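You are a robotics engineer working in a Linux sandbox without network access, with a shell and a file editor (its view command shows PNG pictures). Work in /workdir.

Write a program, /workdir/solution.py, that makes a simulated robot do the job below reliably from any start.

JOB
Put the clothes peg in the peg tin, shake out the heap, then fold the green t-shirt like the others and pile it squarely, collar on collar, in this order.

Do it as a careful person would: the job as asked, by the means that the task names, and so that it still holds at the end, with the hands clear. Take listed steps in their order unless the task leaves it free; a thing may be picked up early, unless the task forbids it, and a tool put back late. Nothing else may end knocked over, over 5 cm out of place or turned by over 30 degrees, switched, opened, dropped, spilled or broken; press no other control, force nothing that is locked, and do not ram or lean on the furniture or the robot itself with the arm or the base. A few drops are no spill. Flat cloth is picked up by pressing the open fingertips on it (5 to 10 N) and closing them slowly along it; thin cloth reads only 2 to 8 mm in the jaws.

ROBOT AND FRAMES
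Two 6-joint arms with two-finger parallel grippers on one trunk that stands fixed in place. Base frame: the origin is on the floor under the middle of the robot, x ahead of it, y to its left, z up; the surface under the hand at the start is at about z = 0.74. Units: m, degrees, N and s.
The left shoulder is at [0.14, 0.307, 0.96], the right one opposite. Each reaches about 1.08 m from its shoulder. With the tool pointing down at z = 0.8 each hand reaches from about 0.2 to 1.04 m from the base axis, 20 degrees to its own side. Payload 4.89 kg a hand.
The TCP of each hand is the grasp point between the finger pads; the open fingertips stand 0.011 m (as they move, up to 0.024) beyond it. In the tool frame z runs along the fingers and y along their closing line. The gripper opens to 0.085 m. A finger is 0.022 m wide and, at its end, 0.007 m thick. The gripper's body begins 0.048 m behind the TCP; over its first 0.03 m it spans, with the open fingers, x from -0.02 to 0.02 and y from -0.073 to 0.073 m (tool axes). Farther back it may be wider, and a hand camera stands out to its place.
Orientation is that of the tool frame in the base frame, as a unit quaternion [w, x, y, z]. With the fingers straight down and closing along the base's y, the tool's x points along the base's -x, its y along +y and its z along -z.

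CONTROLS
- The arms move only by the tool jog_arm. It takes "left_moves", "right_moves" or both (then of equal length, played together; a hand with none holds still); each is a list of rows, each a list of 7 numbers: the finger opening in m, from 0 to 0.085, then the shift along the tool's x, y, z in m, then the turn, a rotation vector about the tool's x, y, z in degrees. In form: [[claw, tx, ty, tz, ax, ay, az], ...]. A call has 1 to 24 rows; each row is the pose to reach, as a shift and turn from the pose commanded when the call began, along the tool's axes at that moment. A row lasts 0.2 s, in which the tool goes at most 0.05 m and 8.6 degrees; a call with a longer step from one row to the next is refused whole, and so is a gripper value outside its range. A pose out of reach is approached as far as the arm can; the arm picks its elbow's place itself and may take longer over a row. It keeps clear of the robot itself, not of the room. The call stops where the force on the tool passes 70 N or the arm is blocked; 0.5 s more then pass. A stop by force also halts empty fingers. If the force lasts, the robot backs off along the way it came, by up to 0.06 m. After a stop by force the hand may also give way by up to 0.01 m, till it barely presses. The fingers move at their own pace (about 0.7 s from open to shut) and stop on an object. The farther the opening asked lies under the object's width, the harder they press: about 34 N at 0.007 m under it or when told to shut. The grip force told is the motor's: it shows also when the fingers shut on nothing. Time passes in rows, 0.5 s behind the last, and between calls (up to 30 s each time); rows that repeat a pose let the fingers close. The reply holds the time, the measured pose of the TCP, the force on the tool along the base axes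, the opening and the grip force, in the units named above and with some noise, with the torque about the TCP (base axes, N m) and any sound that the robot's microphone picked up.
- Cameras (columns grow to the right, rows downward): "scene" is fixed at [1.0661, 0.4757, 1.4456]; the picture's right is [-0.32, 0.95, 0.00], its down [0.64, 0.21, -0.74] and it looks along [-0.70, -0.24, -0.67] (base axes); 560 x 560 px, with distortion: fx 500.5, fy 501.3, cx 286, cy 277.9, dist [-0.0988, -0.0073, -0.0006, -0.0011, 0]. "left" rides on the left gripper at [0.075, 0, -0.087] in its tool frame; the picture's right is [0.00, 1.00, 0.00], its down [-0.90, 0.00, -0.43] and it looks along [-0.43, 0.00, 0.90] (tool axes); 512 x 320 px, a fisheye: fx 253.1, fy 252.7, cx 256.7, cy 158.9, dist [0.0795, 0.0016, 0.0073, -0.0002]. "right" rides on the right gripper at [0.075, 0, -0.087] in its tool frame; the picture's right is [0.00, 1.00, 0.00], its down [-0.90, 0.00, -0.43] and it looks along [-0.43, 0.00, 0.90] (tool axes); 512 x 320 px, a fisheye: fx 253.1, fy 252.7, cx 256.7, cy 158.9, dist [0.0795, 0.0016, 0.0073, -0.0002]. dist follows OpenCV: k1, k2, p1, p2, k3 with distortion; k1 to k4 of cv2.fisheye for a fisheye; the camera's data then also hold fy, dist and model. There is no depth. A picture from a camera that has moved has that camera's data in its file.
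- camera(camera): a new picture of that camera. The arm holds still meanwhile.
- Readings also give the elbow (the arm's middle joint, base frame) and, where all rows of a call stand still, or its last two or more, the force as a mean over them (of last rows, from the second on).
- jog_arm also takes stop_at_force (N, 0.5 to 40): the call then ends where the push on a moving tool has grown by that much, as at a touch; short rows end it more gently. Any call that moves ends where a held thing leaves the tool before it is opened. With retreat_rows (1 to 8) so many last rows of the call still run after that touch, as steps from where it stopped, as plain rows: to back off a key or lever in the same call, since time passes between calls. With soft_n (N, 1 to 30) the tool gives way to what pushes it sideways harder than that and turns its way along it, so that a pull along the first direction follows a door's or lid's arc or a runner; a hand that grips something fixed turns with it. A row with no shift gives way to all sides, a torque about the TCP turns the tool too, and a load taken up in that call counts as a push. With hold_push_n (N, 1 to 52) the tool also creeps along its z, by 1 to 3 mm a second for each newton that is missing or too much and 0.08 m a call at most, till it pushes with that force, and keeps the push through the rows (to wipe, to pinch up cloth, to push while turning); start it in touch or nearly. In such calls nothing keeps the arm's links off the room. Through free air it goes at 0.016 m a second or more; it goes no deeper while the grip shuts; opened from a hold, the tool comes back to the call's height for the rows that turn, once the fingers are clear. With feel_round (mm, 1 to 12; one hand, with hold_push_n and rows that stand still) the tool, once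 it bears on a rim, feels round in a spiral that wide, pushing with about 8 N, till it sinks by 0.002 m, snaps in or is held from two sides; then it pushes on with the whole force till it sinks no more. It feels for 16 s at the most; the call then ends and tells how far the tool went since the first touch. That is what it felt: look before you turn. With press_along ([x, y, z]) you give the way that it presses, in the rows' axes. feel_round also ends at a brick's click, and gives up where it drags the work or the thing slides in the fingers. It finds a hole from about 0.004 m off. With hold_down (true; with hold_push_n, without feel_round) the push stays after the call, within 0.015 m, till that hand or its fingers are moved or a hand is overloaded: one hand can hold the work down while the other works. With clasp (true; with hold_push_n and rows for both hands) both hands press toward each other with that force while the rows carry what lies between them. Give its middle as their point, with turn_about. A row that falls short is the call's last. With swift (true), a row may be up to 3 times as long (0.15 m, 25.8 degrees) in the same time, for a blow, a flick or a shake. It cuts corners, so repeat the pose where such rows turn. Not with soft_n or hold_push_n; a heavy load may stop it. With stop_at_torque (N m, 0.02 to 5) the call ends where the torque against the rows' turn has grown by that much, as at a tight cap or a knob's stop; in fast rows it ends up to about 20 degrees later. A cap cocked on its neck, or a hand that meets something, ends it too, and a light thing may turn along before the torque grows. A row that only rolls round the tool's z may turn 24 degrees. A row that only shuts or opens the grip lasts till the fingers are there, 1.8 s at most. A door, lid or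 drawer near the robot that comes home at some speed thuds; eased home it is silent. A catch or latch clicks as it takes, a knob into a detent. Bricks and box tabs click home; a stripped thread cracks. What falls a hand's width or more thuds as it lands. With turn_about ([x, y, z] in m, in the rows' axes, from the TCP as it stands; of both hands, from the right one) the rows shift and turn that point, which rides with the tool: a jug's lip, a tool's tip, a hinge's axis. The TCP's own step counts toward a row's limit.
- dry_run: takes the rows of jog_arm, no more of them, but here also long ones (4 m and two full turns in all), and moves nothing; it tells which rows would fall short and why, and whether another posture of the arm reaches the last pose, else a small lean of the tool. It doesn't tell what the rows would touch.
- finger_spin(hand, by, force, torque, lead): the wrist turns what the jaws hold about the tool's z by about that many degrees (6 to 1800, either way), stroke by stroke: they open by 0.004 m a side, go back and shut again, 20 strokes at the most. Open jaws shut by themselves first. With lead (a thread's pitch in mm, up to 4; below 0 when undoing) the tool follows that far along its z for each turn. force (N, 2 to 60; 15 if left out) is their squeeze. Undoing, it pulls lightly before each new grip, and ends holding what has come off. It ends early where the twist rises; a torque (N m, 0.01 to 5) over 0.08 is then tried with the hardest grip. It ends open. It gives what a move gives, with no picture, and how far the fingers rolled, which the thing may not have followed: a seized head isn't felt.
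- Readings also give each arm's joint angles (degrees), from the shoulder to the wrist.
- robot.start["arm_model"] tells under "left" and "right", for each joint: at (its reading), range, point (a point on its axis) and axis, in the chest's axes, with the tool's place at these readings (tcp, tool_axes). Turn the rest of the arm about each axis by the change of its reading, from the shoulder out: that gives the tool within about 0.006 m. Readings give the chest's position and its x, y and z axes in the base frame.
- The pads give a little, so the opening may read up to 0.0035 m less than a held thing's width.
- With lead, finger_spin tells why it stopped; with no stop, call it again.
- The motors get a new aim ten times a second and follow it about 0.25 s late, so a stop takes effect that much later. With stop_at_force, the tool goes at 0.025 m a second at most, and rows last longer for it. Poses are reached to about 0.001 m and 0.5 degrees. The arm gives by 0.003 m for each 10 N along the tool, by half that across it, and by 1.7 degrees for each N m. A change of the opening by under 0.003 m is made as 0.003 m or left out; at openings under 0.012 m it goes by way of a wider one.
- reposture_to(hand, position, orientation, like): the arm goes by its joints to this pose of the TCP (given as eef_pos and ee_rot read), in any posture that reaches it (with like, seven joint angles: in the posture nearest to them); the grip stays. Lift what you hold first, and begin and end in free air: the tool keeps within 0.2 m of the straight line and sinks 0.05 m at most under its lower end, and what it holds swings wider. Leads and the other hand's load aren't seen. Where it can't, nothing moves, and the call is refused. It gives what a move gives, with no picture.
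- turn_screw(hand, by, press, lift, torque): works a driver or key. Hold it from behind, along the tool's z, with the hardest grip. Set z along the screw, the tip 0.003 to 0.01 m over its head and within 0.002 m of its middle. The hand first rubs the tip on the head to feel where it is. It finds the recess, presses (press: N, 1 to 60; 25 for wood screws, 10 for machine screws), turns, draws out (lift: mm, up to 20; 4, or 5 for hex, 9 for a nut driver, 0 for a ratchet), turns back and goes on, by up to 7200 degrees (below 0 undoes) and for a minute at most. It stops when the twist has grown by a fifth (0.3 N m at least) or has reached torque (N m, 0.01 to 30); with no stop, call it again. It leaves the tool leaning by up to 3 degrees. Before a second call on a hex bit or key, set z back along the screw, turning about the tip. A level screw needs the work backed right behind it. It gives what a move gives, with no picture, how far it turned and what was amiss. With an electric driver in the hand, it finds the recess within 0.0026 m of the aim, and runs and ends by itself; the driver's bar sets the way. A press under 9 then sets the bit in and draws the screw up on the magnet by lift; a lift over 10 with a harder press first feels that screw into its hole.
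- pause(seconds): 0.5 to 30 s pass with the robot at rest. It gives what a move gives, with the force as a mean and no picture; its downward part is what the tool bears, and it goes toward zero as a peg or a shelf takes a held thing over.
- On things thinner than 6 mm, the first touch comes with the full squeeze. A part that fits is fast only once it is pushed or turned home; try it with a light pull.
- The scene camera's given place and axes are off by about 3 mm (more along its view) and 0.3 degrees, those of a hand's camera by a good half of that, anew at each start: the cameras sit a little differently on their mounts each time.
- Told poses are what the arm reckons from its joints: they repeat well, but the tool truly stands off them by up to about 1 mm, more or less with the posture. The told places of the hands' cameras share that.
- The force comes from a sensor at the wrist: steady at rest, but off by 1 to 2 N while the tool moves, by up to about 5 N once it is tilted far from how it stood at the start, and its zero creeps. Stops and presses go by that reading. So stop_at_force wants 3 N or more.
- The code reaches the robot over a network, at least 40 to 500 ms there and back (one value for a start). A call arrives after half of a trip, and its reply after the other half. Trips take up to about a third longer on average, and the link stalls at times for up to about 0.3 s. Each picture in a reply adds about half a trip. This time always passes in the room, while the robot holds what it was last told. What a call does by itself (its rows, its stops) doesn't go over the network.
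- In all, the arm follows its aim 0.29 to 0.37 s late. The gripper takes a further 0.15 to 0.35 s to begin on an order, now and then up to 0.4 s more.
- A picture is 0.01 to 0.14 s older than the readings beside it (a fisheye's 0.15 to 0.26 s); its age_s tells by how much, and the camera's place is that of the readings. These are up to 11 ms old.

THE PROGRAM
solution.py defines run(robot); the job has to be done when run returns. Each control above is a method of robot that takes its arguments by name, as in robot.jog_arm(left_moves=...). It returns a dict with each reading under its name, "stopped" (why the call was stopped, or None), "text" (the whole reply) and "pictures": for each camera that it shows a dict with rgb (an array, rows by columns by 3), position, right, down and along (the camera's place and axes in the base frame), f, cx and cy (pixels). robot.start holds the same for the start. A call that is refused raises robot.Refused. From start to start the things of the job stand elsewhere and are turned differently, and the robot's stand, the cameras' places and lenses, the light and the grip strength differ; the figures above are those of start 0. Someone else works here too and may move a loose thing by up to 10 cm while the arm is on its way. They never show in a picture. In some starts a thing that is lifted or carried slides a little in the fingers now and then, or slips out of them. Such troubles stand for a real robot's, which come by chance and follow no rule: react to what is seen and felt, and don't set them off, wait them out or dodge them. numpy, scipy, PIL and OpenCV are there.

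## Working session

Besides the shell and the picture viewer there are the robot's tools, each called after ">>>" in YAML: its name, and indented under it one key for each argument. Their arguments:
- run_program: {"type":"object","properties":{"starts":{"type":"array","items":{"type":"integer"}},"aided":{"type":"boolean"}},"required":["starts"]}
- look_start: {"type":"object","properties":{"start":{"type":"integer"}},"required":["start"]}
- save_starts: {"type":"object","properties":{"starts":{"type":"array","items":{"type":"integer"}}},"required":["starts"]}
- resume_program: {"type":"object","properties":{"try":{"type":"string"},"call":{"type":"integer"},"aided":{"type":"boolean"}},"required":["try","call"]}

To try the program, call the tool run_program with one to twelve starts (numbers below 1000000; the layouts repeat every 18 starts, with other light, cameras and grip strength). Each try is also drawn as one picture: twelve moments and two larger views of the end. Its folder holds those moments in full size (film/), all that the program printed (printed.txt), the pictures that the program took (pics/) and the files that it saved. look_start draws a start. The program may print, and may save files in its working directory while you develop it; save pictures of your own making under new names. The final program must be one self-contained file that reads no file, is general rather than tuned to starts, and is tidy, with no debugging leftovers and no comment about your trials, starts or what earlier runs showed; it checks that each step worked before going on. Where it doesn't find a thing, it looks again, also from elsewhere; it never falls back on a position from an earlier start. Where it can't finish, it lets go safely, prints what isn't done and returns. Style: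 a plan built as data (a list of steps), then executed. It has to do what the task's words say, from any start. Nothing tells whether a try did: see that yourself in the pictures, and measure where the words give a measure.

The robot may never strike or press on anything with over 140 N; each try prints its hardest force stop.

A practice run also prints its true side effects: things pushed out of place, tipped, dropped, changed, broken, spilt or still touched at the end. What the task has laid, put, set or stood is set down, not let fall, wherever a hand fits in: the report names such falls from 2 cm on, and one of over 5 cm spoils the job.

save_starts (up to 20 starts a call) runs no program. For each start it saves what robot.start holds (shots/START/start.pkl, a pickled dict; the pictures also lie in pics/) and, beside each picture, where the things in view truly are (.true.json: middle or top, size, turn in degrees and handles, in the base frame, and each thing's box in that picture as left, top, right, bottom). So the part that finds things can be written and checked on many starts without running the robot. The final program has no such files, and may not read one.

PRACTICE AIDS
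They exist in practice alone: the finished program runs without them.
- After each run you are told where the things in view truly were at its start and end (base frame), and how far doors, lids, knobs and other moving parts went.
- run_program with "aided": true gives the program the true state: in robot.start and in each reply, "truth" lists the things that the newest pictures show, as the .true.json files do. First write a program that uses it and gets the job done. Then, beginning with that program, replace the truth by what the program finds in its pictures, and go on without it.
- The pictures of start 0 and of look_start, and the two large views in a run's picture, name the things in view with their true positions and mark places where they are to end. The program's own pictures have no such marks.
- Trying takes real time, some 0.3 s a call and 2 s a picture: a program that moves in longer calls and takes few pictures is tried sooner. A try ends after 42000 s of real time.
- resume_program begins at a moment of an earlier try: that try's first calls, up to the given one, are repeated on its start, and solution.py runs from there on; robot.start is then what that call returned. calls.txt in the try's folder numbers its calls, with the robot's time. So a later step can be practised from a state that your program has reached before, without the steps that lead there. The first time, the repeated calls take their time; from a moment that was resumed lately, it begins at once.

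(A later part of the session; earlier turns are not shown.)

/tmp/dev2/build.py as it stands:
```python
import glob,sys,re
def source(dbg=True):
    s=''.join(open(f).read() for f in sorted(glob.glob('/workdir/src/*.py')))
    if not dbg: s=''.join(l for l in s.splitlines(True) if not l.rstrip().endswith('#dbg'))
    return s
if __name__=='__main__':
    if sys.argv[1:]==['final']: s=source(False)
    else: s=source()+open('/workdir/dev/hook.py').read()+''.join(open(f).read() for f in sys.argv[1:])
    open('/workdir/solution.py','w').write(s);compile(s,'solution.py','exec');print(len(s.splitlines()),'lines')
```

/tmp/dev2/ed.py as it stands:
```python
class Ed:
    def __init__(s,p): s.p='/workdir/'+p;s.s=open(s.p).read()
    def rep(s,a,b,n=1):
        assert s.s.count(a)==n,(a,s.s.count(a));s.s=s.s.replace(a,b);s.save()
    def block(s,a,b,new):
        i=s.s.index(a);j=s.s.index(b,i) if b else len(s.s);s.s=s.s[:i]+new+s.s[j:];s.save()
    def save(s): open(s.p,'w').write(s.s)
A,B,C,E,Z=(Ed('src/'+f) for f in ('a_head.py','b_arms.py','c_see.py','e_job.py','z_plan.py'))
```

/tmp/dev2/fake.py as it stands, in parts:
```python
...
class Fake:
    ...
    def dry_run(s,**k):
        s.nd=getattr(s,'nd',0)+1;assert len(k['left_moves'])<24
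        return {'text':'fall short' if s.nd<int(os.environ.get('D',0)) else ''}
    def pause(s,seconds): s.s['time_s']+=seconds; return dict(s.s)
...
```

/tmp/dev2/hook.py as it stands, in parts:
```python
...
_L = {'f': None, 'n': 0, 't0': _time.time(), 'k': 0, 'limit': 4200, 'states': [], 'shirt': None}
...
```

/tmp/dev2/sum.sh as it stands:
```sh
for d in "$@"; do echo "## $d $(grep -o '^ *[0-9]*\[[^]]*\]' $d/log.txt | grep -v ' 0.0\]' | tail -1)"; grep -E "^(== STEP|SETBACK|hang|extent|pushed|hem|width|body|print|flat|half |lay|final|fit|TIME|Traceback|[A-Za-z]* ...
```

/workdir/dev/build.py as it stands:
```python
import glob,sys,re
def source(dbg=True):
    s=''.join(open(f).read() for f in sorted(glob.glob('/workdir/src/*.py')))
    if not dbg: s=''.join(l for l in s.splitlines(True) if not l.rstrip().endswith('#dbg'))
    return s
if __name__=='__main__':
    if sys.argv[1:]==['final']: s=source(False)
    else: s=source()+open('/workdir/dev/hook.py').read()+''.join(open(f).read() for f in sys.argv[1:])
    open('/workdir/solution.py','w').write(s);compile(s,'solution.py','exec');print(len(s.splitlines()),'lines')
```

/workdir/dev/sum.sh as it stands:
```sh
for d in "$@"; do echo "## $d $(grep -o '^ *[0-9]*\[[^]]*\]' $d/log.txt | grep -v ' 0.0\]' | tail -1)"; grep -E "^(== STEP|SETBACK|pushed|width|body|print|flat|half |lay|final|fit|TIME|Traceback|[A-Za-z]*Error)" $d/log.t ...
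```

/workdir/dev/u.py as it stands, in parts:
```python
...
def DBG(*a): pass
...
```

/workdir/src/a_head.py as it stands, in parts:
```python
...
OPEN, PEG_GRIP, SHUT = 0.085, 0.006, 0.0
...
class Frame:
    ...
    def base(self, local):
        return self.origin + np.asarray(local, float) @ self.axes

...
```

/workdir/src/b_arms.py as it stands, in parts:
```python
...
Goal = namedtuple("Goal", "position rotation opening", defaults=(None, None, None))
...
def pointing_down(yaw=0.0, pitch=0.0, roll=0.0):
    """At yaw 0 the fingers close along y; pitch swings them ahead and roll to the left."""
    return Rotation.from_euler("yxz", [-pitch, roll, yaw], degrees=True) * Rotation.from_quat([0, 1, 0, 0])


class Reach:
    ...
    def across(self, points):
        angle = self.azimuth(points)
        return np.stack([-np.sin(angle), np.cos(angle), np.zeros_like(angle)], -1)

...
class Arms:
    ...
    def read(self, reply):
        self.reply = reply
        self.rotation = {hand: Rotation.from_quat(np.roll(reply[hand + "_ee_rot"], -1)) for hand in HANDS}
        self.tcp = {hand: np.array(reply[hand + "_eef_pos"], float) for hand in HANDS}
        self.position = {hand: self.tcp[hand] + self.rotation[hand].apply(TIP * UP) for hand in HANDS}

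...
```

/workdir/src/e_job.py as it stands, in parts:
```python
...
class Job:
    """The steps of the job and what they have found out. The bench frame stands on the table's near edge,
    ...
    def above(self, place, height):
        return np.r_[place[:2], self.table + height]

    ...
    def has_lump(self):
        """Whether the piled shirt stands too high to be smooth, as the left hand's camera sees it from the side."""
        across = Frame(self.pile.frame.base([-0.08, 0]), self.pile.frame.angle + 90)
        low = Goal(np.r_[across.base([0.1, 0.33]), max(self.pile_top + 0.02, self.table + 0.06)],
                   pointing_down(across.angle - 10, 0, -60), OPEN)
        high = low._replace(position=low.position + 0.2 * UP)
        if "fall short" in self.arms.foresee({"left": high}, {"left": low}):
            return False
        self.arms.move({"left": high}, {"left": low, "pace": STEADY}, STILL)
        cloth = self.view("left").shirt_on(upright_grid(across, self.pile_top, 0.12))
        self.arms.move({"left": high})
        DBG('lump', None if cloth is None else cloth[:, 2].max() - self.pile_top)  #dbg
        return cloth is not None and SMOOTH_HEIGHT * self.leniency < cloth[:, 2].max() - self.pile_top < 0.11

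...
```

>>> run_program:
  starts: [0,1,2,3,5,6,13,14,32,16,9,10]
  aided: true

```text
start 0: the program ran to its end; ended at 24 s after 16 calls; force stops 0; side effects: none; picture: runs/023_start0/film.png
truly, at the start (base frame, m): clothes peg middle [0.515, 0.351, 0.746], turned -100.0 degrees; peg tin top [0.633, 0.462, 0.744], turned -83.0 degrees; green work t-shirt middle [0.624, 0.057, 0.795], its own corners (two of the hem, then the upper outer ends) [[0.548, 0.106, 0.742], [0.584, 0.081, 0.742], [0.543, 0.027, 0.758], [0.54, 0.044, 0.741]], the middle of its top edge [0.641, 0.046, 0.837], 10% lying open; peg tin middle [0.633, 0.462, 0.76], turned -83.0 degrees
truly, at the end (base frame, m): clothes peg middle [0.515, 0.351, 0.746], turned -100.0 degrees; peg tin top [0.633, 0.462, 0.744], turned -83.0 degrees; green work t-shirt middle [0.624, 0.057, 0.795], its own corners (two of the hem, then the upper outer ends) [[0.548, 0.106, 0.742], [0.584, 0.081, 0.742], [0.543, 0.027, 0.758], [0.54, 0.044, 0.741]], the middle of its top edge [0.641, 0.046, 0.837], 10% lying open; folded blue t-shirt middle [0.492, -0.382, 0.77], turned 173.0 degrees; folded red t-shirt middle [0.491, -0.389, 0.749], turned 172.0 degrees

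start 1: the program ran to its end; ended at 24 s after 16 calls; force stops 0; side effects: none; picture: runs/023_start1/film.png
truly, at the start (base frame, m): clothes peg middle [0.281, 0.218, 0.737], turned 88.0 degrees; peg tin top [0.367, 0.318, 0.735], turned -93.0 degrees; green work t-shirt middle [0.497, 0.005, 0.786], its own corners (two of the hem, then the upper outer ends) [[0.583, -0.021, 0.733], [0.542, -0.007, 0.733], [0.566, 0.056, 0.749], [0.574, 0.041, 0.732]], the middle of its top edge [0.478, 0.011, 0.827], 10% lying open; peg tin middle [0.367, 0.318, 0.751], turned -93.0 degrees; grey work shorts middle [0.691, 0.509, 0.771], its own corners (two of the hem, then the upper outer ends) [[0.657, 0.452, 0.738], [0.762, 0.423, 0.738], [0.744, 0.611, 0.738], [0.625, 0.531, 0.738]], the middle of its top edge [0.599, 0.59, 0.737], 20% lying open; small laundry basket middle [0.693, 0.51, 0.776], turned -85.0 degrees
truly, at the end (base frame, m): clothes peg middle [0.281, 0.218, 0.737], turned 88.0 degrees; peg tin top [0.367, 0.318, 0.735], turned -93.0 degrees; green work t-shirt middle [0.497, 0.005, 0.786], its own corners (two of the hem, then the upper outer ends) [[0.583, -0.021, 0.733], [0.542, -0.007, 0.733], [0.566, 0.056, 0.749], [0.574, 0.041, 0.732]], the middle of its top edge [0.478, 0.011, 0.827], 10% lying open; folded blue t-shirt middle [0.476, -0.46, 0.76], turned -168.0 degrees; peg tin middle [0.367, 0.318, 0.751], turned -93.0 degrees; folded red t-shirt middle [0.48, -0.467, 0.74], turned -169.0 degrees

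start 2: the program ran to its end; ended at 22 s after 16 calls; force stops 0; side effects: none; picture: runs/023_start2/film.png
truly, at the start (base frame, m): clothes peg middle [0.394, 0.279, 0.756], turned -5.0 degrees; peg tin top [0.42, 0.455, 0.754], turned 54.0 degrees; green work t-shirt middle [0.579, 0.074, 0.79], its own corners (two of the hem, then the upper outer ends) [[0.69, 0.08, 0.752], [0.568, 0.046, 0.751], [0.671, 0.174, 0.753], [0.658, 0.007, 0.751]], the middle of its top edge [0.462, 0.106, 0.753], 12% lying open; peg tin middle [0.42, 0.455, 0.77], turned 54.0 degrees; grey work shorts middle [0.819, 0.56, 0.79], its own corners (two of the hem, then the upper outer ends) [[0.779, 0.506, 0.756], [0.881, 0.467, 0.756], [0.881, 0.656, 0.756], [0.755, 0.587, 0.756]], the middle of its top edge [0.734, 0.649, 0.756], 20% lying open; small laundry basket middle [0.821, 0.56, 0.795], turned -90.0 degrees
truly, at the end (base frame, m): clothes peg middle [0.394, 0.279, 0.756], turned -5.0 degrees; peg tin top [0.42, 0.455, 0.754], turned 54.0 degrees; green work t-shirt middle [0.579, 0.074, 0.79], its own corners (two of the hem, then the upper outer ends) [[0.69, 0.08, 0.752], [0.568, 0.046, 0.751], [0.671, 0.174, 0.753], [0.658, 0.007, 0.751]], the middle of its top edge [0.462, 0.106, 0.753], 12% lying open; folded blue t-shirt middle [0.516, -0.369, 0.779], turned -176.0 degrees; folded red t-shirt middle [0.517, -0.376, 0.759], turned -177.0 degrees

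start 3: the program ran to its end; ended at 19 s after 16 calls; force stops 0; side effects: none; picture: runs/023_start3/film.png
truly, at the start (base frame, m): clothes peg middle [0.687, 0.372, 0.738], turned 142.0 degrees; peg tin top [0.747, 0.513, 0.736], turned -77.0 degrees; green work t-shirt middle [0.798, 0.104, 0.786], its own corners (two of the hem, then the upper outer ends) [[0.873, 0.054, 0.733], [0.837, 0.079, 0.733], [0.879, 0.133, 0.749], [0.882, 0.116, 0.733]], the middle of its top edge [0.781, 0.115, 0.828], 10% lying open; folded blue t-shirt middle [0.627, -0.332, 0.761], turned 171.0 degrees; folded red t-shirt middle [0.624, -0.339, 0.741], turned 169.0 degrees
truly, at the end (base frame, m): clothes peg middle [0.687, 0.372, 0.738], turned 142.0 degrees; peg tin top [0.747, 0.513, 0.736], turned -77.0 degrees; green work t-shirt middle [0.798, 0.104, 0.786], its own corners (two of the hem, then the upper outer ends) [[0.873, 0.054, 0.733], [0.837, 0.079, 0.733], [0.879, 0.133, 0.749], [0.882, 0.116, 0.733]], the middle of its top edge [0.781, 0.115, 0.828], 10% lying open; folded blue t-shirt middle [0.627, -0.332, 0.761], turned 171.0 degrees; folded red t-shirt middle [0.624, -0.339, 0.741], turned 169.0 degrees

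start 5: the program ran to its end; ended at 21 s after 16 calls; force stops 0; side effects: none; picture: runs/023_start5/film.png
truly, at the start (base frame, m): clothes peg middle [0.544, 0.269, 0.75], turned 117.0 degrees; peg tin top [0.632, 0.394, 0.748], turned -91.0 degrees; green work t-shirt middle [0.716, 0.035, 0.785], its own corners (two of the hem, then the upper outer ends) [[0.827, 0.031, 0.747], [0.702, 0.008, 0.746], [0.816, 0.127, 0.748], [0.789, -0.039, 0.746]], the middle of its top edge [0.602, 0.077, 0.747], 12% lying open; peg tin middle [0.632, 0.394, 0.764], turned -91.0 degrees
truly, at the end (base frame, m): clothes peg middle [0.544, 0.269, 0.75], turned 117.0 degrees; peg tin top [0.632, 0.394, 0.748], turned -91.0 degrees; green work t-shirt middle [0.716, 0.035, 0.785], its own corners (two of the hem, then the upper outer ends) [[0.827, 0.031, 0.747], [0.702, 0.008, 0.746], [0.816, 0.127, 0.748], [0.789, -0.039, 0.746]], the middle of its top edge [0.602, 0.077, 0.747], 12% lying open; folded blue t-shirt middle [0.618, -0.428, 0.774], turned 174.0 degrees; folded red t-shirt middle [0.612, -0.436, 0.754], turned 173.0 degrees

start 6: the program ran to its end; ended at 24 s after 16 calls; force stops 0; side effects: none; picture: runs/023_start6/film.png
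truly, at the start (base frame, m): clothes peg middle [0.409, 0.261, 0.741], turned 61.0 degrees; peg tin top [0.459, 0.405, 0.739], turned -74.0 degrees; green work t-shirt middle [0.524, 0.016, 0.789], its own corners (two of the hem, then the upper outer ends) [[0.442, 0.056, 0.736], [0.481, 0.036, 0.736], [0.447, -0.023, 0.752], [0.442, -0.006, 0.736]], the middle of its top edge [0.542, 0.007, 0.831], 10% lying open; peg tin middle [0.459, 0.405, 0.755], turned -74.0 degrees; grey work shorts middle [0.812, 0.473, 0.774], its own corners (two of the hem, then the upper outer ends) [[0.768, 0.422, 0.741], [0.867, 0.376, 0.741], [0.88, 0.565, 0.741], [0.749, 0.504, 0.741]], the middle of its top edge [0.733, 0.567, 0.741], 20% lying open; small laundry basket middle [0.814, 0.473, 0.78], turned -94.0 degrees
truly, at the end (base frame, m): clothes peg middle [0.409, 0.261, 0.741], turned 61.0 degrees; peg tin top [0.459, 0.405, 0.739], turned -74.0 degrees; green work t-shirt middle [0.524, 0.016, 0.789], its own corners (two of the hem, then the upper outer ends) [[0.442, 0.056, 0.736], [0.481, 0.036, 0.736], [0.447, -0.023, 0.752], [0.442, -0.006, 0.736]], the middle of its top edge [0.542, 0.007, 0.831], 10% lying open; folded blue t-shirt middle [0.43, -0.46, 0.764], turned 176.0 degrees; folded red t-shirt middle [0.425, -0.468, 0.744], turned 175.0 degrees

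start 13: the program ran to its end; ended at 21 s after 16 calls; force stops 0; side effects: none; picture: runs/023_start13/film.png
truly, at the start (base frame, m): clothes peg middle [0.309, 0.166, 0.749], turned 101.0 degrees; peg tin top [0.36, 0.329, 0.747], turned -115.0 degrees; green work t-shirt middle [0.51, -0.01, 0.783], its own corners (two of the hem, then the upper outer ends) [[0.401, -0.031, 0.746], [0.517, 0.019, 0.745], [0.432, -0.122, 0.746], [0.423, 0.045, 0.744]], the middle of its top edge [0.631, -0.026, 0.746], 12% lying open; grey work shorts middle [0.7, 0.494, 0.783], its own corners (two of the hem, then the upper outer ends) [[0.668, 0.435, 0.75], [0.774, 0.41, 0.75], [0.748, 0.598, 0.75], [0.632, 0.512, 0.75]], the middle of its top edge [0.604, 0.57, 0.75], 20% lying open; small laundry basket middle [0.702, 0.494, 0.788], turned -82.0 degrees; peg tin middle [0.36, 0.329, 0.763], turned -115.0 degrees
truly, at the end (base frame, m): clothes peg middle [0.309, 0.166, 0.749], turned 101.0 degrees; peg tin top [0.36, 0.329, 0.747], turned -115.0 degrees; green work t-shirt middle [0.51, -0.01, 0.783], its own corners (two of the hem, then the upper outer ends) [[0.401, -0.031, 0.746], [0.517, 0.019, 0.745], [0.432, -0.122, 0.746], [0.423, 0.045, 0.744]], the middle of its top edge [0.631, -0.026, 0.746], 12% lying open; folded blue t-shirt middle [0.526, -0.491, 0.773], turned -167.0 degrees; folded red t-shirt middle [0.528, -0.497, 0.752], turned -169.0 degrees

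start 14: the program ran to its end; ended at 20 s after 16 calls; force stops 0; side effects: none; picture: runs/023_start14/film.png
truly, at the start (base frame, m): clothes peg middle [0.33, -0.065, 0.744], turned -134.0 degrees; peg tin top [0.316, 0.079, 0.742], turned -84.0 degrees; green work t-shirt middle [0.507, -0.274, 0.792], its own corners (two of the hem, then the upper outer ends) [[0.419, -0.251, 0.74], [0.461, -0.263, 0.739], [0.438, -0.327, 0.756], [0.43, -0.312, 0.739]], the middle of its top edge [0.526, -0.279, 0.834], 10% lying open; grey work shorts middle [0.702, 0.229, 0.778], its own corners (two of the hem, then the upper outer ends) [[0.669, 0.171, 0.744], [0.774, 0.145, 0.744], [0.751, 0.332, 0.744], [0.634, 0.248, 0.744]], the middle of its top edge [0.607, 0.307, 0.744], 20% lying open; small laundry basket middle [0.704, 0.229, 0.783], turned -83.0 degrees; peg tin middle [0.316, 0.079, 0.758], turned -84.0 degrees
truly, at the end (base frame, m): clothes peg middle [0.33, -0.065, 0.744], turned -134.0 degrees; peg tin top [0.316, 0.079, 0.742], turned -84.0 degrees; green work t-shirt middle [0.507, -0.274, 0.792], its own corners (two of the hem, then the upper outer ends) [[0.419, -0.251, 0.74], [0.461, -0.263, 0.739], [0.438, -0.327, 0.756], [0.43, -0.312, 0.739]], the middle of its top edge [0.526, -0.279, 0.834], 10% lying open; folded blue t-shirt middle [0.508, -0.761, 0.767], turned -171.0 degrees; folded red t-shirt middle [0.506, -0.768, 0.747], turned -173.0 degrees

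start 32: the program ran to its end; ended at 27 s after 16 calls; force stops 0; side effects: none; picture: runs/023_start32/film.png
truly, at the start (base frame, m): clothes peg middle [0.33, -0.065, 0.744], turned -134.0 degrees; peg tin top [0.316, 0.079, 0.742], turned -84.0 degrees; green work t-shirt middle [0.507, -0.274, 0.793], its own corners (two of the hem, then the upper outer ends) [[0.419, -0.251, 0.74], [0.461, -0.263, 0.74], [0.438, -0.327, 0.756], [0.43, -0.312, 0.739]], the middle of its top edge [0.526, -0.279, 0.835], 10% lying open; grey work shorts middle [0.702, 0.229, 0.778], its own corners (two of the hem, then the upper outer ends) [[0.669, 0.171, 0.745], [0.774, 0.145, 0.745], [0.751, 0.332, 0.745], [0.634, 0.248, 0.745]], the middle of its top edge [0.607, 0.307, 0.745], 20% lying open; small laundry basket middle [0.704, 0.229, 0.783], turned -83.0 degrees; peg tin middle [0.316, 0.079, 0.758], turned -84.0 degrees; folded blue t-shirt middle [0.508, -0.761, 0.768], turned -171.0 degrees; folded red t-shirt middle [0.506, -0.768, 0.747], turned -173.0 degrees
truly, at the end (base frame, m): clothes peg middle [0.33, -0.065, 0.744], turned -134.0 degrees; peg tin top [0.316, 0.079, 0.742], turned -84.0 degrees; green work t-shirt middle [0.507, -0.274, 0.793], its own corners (two of the hem, then the upper outer ends) [[0.419, -0.251, 0.74], [0.461, -0.263, 0.74], [0.438, -0.327, 0.756], [0.43, -0.312, 0.739]], the middle of its top edge [0.526, -0.279, 0.835], 10% lying open; folded blue t-shirt middle [0.508, -0.761, 0.768], turned -171.0 degrees; folded red t-shirt middle [0.506, -0.768, 0.747], turned -173.0 degrees

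start 16: the program ran to its end; ended at 19 s after 16 calls; force stops 0; side effects: none; picture: runs/023_start16/film.png
truly, at the start (base frame, m): clothes peg middle [0.374, 0.257, 0.744], turned -161.0 degrees; peg tin top [0.446, 0.433, 0.742], turned -101.0 degrees; green work t-shirt middle [0.548, 0.047, 0.779], its own corners (two of the hem, then the upper outer ends) [[0.437, 0.041, 0.741], [0.559, 0.075, 0.74], [0.456, -0.054, 0.742], [0.469, 0.114, 0.739]], the middle of its top edge [0.665, 0.015, 0.741], 12% lying open; peg tin middle [0.446, 0.433, 0.758], turned -101.0 degrees; grey work shorts middle [0.803, 0.521, 0.778], its own corners (two of the hem, then the upper outer ends) [[0.764, 0.467, 0.745], [0.865, 0.429, 0.745], [0.865, 0.618, 0.745], [0.739, 0.548, 0.745]], the middle of its top edge [0.719, 0.61, 0.745], 20% lying open; small laundry basket middle [0.805, 0.521, 0.783], turned -90.0 degrees
truly, at the end (base frame, m): clothes peg middle [0.374, 0.257, 0.744], turned -161.0 degrees; peg tin top [0.446, 0.433, 0.742], turned -101.0 degrees; green work t-shirt middle [0.548, 0.047, 0.779], its own corners (two of the hem, then the upper outer ends) [[0.437, 0.041, 0.741], [0.559, 0.075, 0.74], [0.456, -0.054, 0.742], [0.469, 0.114, 0.739]], the middle of its top edge [0.665, 0.015, 0.741], 12% lying open; folded blue t-shirt middle [0.505, -0.414, 0.768], turned -172.0 degrees; folded red t-shirt middle [0.509, -0.421, 0.747], turned -173.0 degrees

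start 9: the program ran to its end; ended at 19 s after 16 calls; force stops 0; side effects: none; picture: runs/023_start9/film.png
truly, at the start (base frame, m): clothes peg middle [0.35, 0.38, 0.746], turned 14.0 degrees; peg tin top [0.33, 0.531, 0.744], turned -71.0 degrees; green work t-shirt middle [0.5, 0.137, 0.78], its own corners (two of the hem, then the upper outer ends) [[0.61, 0.149, 0.742], [0.49, 0.109, 0.741], [0.587, 0.242, 0.743], [0.582, 0.075, 0.741]], the middle of its top edge [0.381, 0.163, 0.743], 12% lying open; peg tin middle [0.33, 0.531, 0.76], turned -71.0 degrees; folded blue t-shirt middle [0.458, -0.333, 0.769], turned -178.0 degrees
truly, at the end (base frame, m): clothes peg middle [0.35, 0.38, 0.746], turned 14.0 degrees; peg tin top [0.33, 0.531, 0.744], turned -71.0 degrees; green work t-shirt middle [0.5, 0.137, 0.78], its own corners (two of the hem, then the upper outer ends) [[0.61, 0.149, 0.742], [0.49, 0.109, 0.741], [0.587, 0.242, 0.743], [0.582, 0.075, 0.741]], the middle of its top edge [0.381, 0.163, 0.743], 12% lying open; folded blue t-shirt middle [0.458, -0.333, 0.769], turned -178.0 degrees; folded red t-shirt middle [0.452, -0.341, 0.749], turned -180.0 degrees

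start 10: the program ran to its end; ended at 22 s after 16 calls; force stops 0; side effects: none; picture: runs/023_start10/film.png
truly, at the start (base frame, m): clothes peg middle [0.361, 0.359, 0.746], turned -107.0 degrees; peg tin top [0.457, 0.487, 0.744], turned -87.0 degrees; green work t-shirt middle [0.499, 0.164, 0.781], its own corners (two of the hem, then the upper outer ends) [[0.388, 0.158, 0.743], [0.51, 0.191, 0.742], [0.406, 0.064, 0.744], [0.421, 0.231, 0.742]], the middle of its top edge [0.616, 0.13, 0.743], 12% lying open; peg tin middle [0.457, 0.487, 0.76], turned -87.0 degrees
truly, at the end (base frame, m): clothes peg middle [0.361, 0.359, 0.746], turned -107.0 degrees; peg tin top [0.457, 0.487, 0.744], turned -87.0 degrees; green work t-shirt middle [0.499, 0.164, 0.781], its own corners (two of the hem, then the upper outer ends) [[0.388, 0.158, 0.743], [0.51, 0.191, 0.742], [0.406, 0.064, 0.744], [0.421, 0.231, 0.742]], the middle of its top edge [0.616, 0.13, 0.743], 12% lying open; folded blue t-shirt middle [0.441, -0.325, 0.77], turned -179.0 degrees; folded red t-shirt middle [0.438, -0.332, 0.75], turned 180.0 degrees
```

```bash
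cd /workdir && for d in runs/023_*; do echo "${d#runs/023_} $(grep SIDE $d/log.txt | tr '\n' ' ' | sed 's/  */ /g' | cut -c1-330)"; done
```

```text
start0 SIDE [0.635 0.015 0.8 ] False 0.2331 0.6059 every row is in reach SIDE eye [0.589 0.127 0.076] [4.5, 28.4, 0.0, 86.9, 96.4, 32.0, -22.4] [0.2613, 0.3971, 1.334] 
start1 SIDE [ 0.481 -0.038 0.8 ] True 0.2333 0.5008 every row is in reach SIDE eye [0.402 0.055 0.086] [12.3, 12.0, 0.0, 124.4, 160.0, 33.1, 27.9] [0.1451, 0.394, 1.3758] 
start10 SIDE [0.531 0.093 0.8 ] False 0.2341 0.5659 every row is in reach SIDE eye [0.471 0.198 0.075] [-3.9, 10.0, 0.0, 112.6, 102.4, 32.7, -23.7] [0.1341, 0.4181, 1.3789] 
start13 SIDE [ 0.527 -0.067 0.802] True 0.234 0.5705 every row is in reach SIDE eye [0.447 0.025 0.074] [14.6, 18.6, 0.0, 115.8, 161.9, 35.0, 32.4] [0.1892, 0.3791, 1.363] 
start14 SIDE [ 0.539 -0.337 0.8 ] True 0.2327 0.6126 every row is in reach SIDE eye [ 0.466 -0.241 0.079] [36.7, 44.1, 0.0, 76.9, 166.1, 45.7, 55.0] [0.2929, 0.2381, 1.265] 
start16 SIDE [0.536 0.009 0.8 ] True 0.2343 0.5835 every row is in reach SIDE eye [0.462 0.105 0.077] [5.5, 13.4, 0.0, 117.2, 138.5, 30.6, 9.1] [0.1569, 0.4039, 1.3729] 
start2 SIDE [0.574 0.051 0.809] False 0.2323 0.5598 every row is in reach SIDE eye [0.508 0.152 0.074] [0.7, 15.0, 0.0, 108.6, 116.9, 30.9, -7.7] [0.17, 0.4121, 1.37] 
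start3 SIDE [0.784 0.064 0.8 ] False 0.2325 0.5824 every row is in reach SIDE eye [0.743 0.177 0.086] [0.4, 49.5, 0.0, 48.6, 69.7, 35.0, -33.5] [0.3831, 0.4111, 1.236] 
start32 SIDE [ 0.54 -0.34 0.8 ] True 0.2332 0.6156 every row is in reach SIDE eye [ 0.467 -0.243 0.079] [36.8, 44.4, 0.0, 76.4, 166.1, 45.5, 55.3] [0.294, 0.236, 1.2629] 
start5 SIDE [ 0.754 -0.028 0.804] False 0.2345 0.5818 every row is in reach SIDE eye [0.707 0.083 0.076] [6.9, 44.9, 0.0, 59.8, 90.8, 31.1, -16.3] [0.3569, 0.377, 1.2609] 
start6 SIDE [ 0.553 -0.053 0.8 ] False 0.2335 0.6174 every row is in reach SIDE eye [0.501 0.057 0.082] [11.7, 21.9, 0.0, 101.7, 121.1, 30.5, -2.9] [0.214, 0.3811, 1.3542] 
start9 SIDE [0.535 0.083 0.8 ] False 0.2346 0.6257 every row is in reach SIDE eye [0.473 0.188 0.076] [-2.9, 10.4, 0.0, 113.0, 106.0, 31.8, -20.0] [0.137, 0.417, 1.3781] 
```

```bash
cd /workdir/dev && cat > e28.py <<'EOF'
from ed import *
E.rep('''        low = Goal(np.r_[across.base([0.1, 0.33]), max(self.pile_top + 0.02, self.table + 0.06)],
                   pointing_down(across.angle - 10, 0, -60), OPEN)
''','''        sideways = pointing_down(across.angle - 10, 0, -60) * Rotation.from_euler("z", 20, degrees=True)
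        low = Goal(self.above(across.base([0.1, 0.33]), 0.06), sideways, OPEN)
''')
EOF
python3 e28.py; cat > full.py <<'EOF'

_L['limit'] = 13500
_misfit = Job.misfit
def _misfit2(self, outline):
    m = _misfit(self, outline)
    DBG('fit =', m)
    if m >= self.leniency: self.has_lump()
    return m
Job.misfit = _misfit2
EOF
cd ..; sed -i 's/|final|fit|/|final|fit|lump|pinch again|/' dev/sum.sh; python3 dev/build.py; for p in 1 -1; do D=0 P=$p python3 dev/fake.py 0 3 14| uniq | cut -c1-130; done; grep -E "lump|again|^final|^fit|half place|END" /tmp/fk_0.txt /tmp/fk_14.txt | cut -c1-150
```

```text
1570 lines
# 0

           ~~~~~~~~~~~~~~~~~~^^^^^^^^^^^^^^^^^^^^^^^^^^^^^^^^^^^^^^^^^^^^^^^^^^^^^^^^^
                                 for hand, rows in tracks.items()})["text"]
                                 ^^^^^^^^^^^^^^^^^^^^^^^^^^^^^^^^^^
  File "/workdir/solution.py", line 1541, in call
    l = getattr(s.r, name)(**k); _L['n'] += 1
  File "/workdir/dev/fake.py", line 38, in dry_run
    s.nd=getattr(s,'nd',0)+1;assert len(k['left_moves'])<24
                                        ~^^^^^^^^^^^^^^
KeyError: 'left_moves'

END

# 3

           ~~~~~~~~~~~~~~~~~~^^^^^^^^^^^^^^^^^^^^^^^^^^^^^^^^^^^^^^^^^^^^^^^^^^^^^^^^^
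                                 for hand, rows in tracks.items()})["text"]
                                 ^^^^^^^^^^^^^^^^^^^^^^^^^^^^^^^^^^
  File "/workdir/solution.py", line 1541, in call
    l = getattr(s.r, name)(**k); _L['n'] += 1
  File "/workdir/dev/fake.py", line 38, in dry_run
    s.nd=getattr(s,'nd',0)+1;assert len(k['left_moves'])<24
                                        ~^^^^^^^^^^^^^^
KeyError: 'left_moves'

END

# 14

           ~~~~~~~~~~~~~~~~~~^^^^^^^^^^^^^^^^^^^^^^^^^^^^^^^^^^^^^^^^^^^^^^^^^^^^^^^^^
                                 for hand, rows in tracks.items()})["text"]
                                 ^^^^^^^^^^^^^^^^^^^^^^^^^^^^^^^^^^
  File "/workdir/solution.py", line 1541, in call
    l = getattr(s.r, name)(**k); _L['n'] += 1
  File "/workdir/dev/fake.py", line 38, in dry_run
    s.nd=getattr(s,'nd',0)+1;assert len(k['left_moves'])<24
                                        ~^^^^^^^^^^^^^^
KeyError: 'left_moves'

END

# 0

           ~~~~~~~~~~~~~~~~~~^^^^^^^^^^^^^^^^^^^^^^^^^^^^^^^^^^^^^^^^^^^^^^^^^^^^^^^^^
                                 for hand, rows in tracks.items()})["text"]
                                 ^^^^^^^^^^^^^^^^^^^^^^^^^^^^^^^^^^
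  File "/workdir/solution.py", line 1541, in call
    l = getattr(s.r, name)(**k); _L['n'] += 1
  File "/workdir/dev/fake.py", line 38, in dry_run
    s.nd=getattr(s,'nd',0)+1;assert len(k['left_moves'])<24
                                        ~^^^^^^^^^^^^^^
KeyError: 'left_moves'

END

# 3

           ~~~~~~~~~~~~~~~~~~^^^^^^^^^^^^^^^^^^^^^^^^^^^^^^^^^^^^^^^^^^^^^^^^^^^^^^^^^
                                 for hand, rows in tracks.items()})["text"]
                                 ^^^^^^^^^^^^^^^^^^^^^^^^^^^^^^^^^^
  File "/workdir/solution.py", line 1541, in call
    l = getattr(s.r, name)(**k); _L['n'] += 1
  File "/workdir/dev/fake.py", line 38, in dry_run
    s.nd=getattr(s,'nd',0)+1;assert len(k['left_moves'])<24
                                        ~^^^^^^^^^^^^^^
KeyError: 'left_moves'

END

# 14

           ~~~~~~~~~~~~~~~~~~^^^^^^^^^^^^^^^^^^^^^^^^^^^^^^^^^^^^^^^^^^^^^^^^^^^^^^^^^
                                 for hand, rows in tracks.items()})["text"]
                                 ^^^^^^^^^^^^^^^^^^^^^^^^^^^^^^^^^^
  File "/workdir/solution.py", line 1541, in call
    l = getattr(s.r, name)(**k); _L['n'] += 1
  File "/workdir/dev/fake.py", line 38, in dry_run
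    s.nd=getattr(s,'nd',0)+1;assert len(k['left_moves'])<24
                                        ~^^^^^^^^^^^^^^
KeyError: 'left_moves'

END

/tmp/fk_0.txt:END
/tmp/fk_14.txt:END
```

```bash
cd /workdir && python3 - <<'EOF'
s=open('dev/fake.py').read()
s=s.replace("s.nd=getattr(s,'nd',0)+1;assert len(k['left_moves'])<24","s.nd=getattr(s,'nd',0)+(len(k.get('left_moves',[]))>15);assert all(len(v)<24 for v in k.values())")
s=s.replace("if s.nd<int(os.environ.get('D',0))","if 0<s.nd<int(os.environ.get('D',0))")
open('dev/fake.py','w').write(s)
EOF
(D=0 P=1 python3 dev/fake.py 0 3; D=14 P=-1 python3 dev/fake.py 14) | uniq | cut -c1-130 | head -40; grep -E "lump|again|^final|^fit =|half place|END" /tmp/fk_0.txt /tmp/fk_14.txt | cut -c1-130
```

```text
Done: the peg is in its tin and the green t-shirt lies folded on the pile.
# 0
 92[   7|199.4] REACH right row 5 [0.99 0.07 0.78] 0.824 90 -120 REACH right row 6 [0.99 0.07 0.8 ] 0.815 90 -120
Done: the peg is in its tin and the green t-shirt lies folded on the pile.
# 3
 92[   6|196.4] REACH right row 4 [1.   0.01 0.78] 0.817 90 -117 REACH right row 5 [1.02 0.03 0.78] 0.829 90 -116 REACH right 
Done: the peg is in its tin and the green t-shirt lies folded on the pile.
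# 14
130[   7|244.2] REACH left row 14 [ 0.41 -0.56  1.3 ] 0.820 90 18 REACH left row 15 [ 0.39 -0.59  1.3 ] 0.848 90 16 REACH left
131[   7|248.3] REACH left row 0 [ 0.4  -0.59  1.28] 0.843 90 17 REACH left row 1 [ 0.4  -0.59  1.26] 0.838 90 17 REACH left r
132[   7|252.4] REACH left row 0 [ 0.61 -0.56  1.02] 0.855 90 27 REACH left row 1 [ 0.59 -0.56  1.01] 0.847 90 26 REACH left r
133[   7|255.5] REACH left row 0 [ 0.36 -0.6   0.82] 0.820 90 15 REACH left row 1 [ 0.36 -0.6   0.82] 0.820 90 15 REACH left r
134[   7|258.8] REACH left row 1 [ 0.43 -0.6   1.01] 0.813 90 18 REACH left row 2 [ 0.48 -0.6   1.06] 0.832 90 21
/tmp/fk_0.txt:half place -1 0.56 [0.41 0.12] 60.0 [14  0  2 10] [0.022 0.024 0.033 0.038]
/tmp/fk_0.txt:pinch again 0.004
/tmp/fk_0.txt:pinch again 0.004
/tmp/fk_0.txt:final None 0.057
/tmp/fk_0.txt:lump None
/tmp/fk_0.txt:END
/tmp/fk_14.txt:half place 1 0.44 [0.23 0.24] -90.0 [ 1  9 12 10] [-0.014 -0.006  0.022  0.03 ]
/tmp/fk_14.txt:pinch again 0.004
/tmp/fk_14.txt:pinch again 0.004
/tmp/fk_14.txt:final None 0.0312
/tmp/fk_14.txt:final None 0.0
/tmp/fk_14.txt:lump None
/tmp/fk_14.txt:final None 0.0
/tmp/fk_14.txt:END
```

```bash
cd /workdir && python3 dev/build.py dev/full.py && rm -rf /tmp/src_024 && cp -r src /tmp/src_024
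```

```text
1579 lines
```

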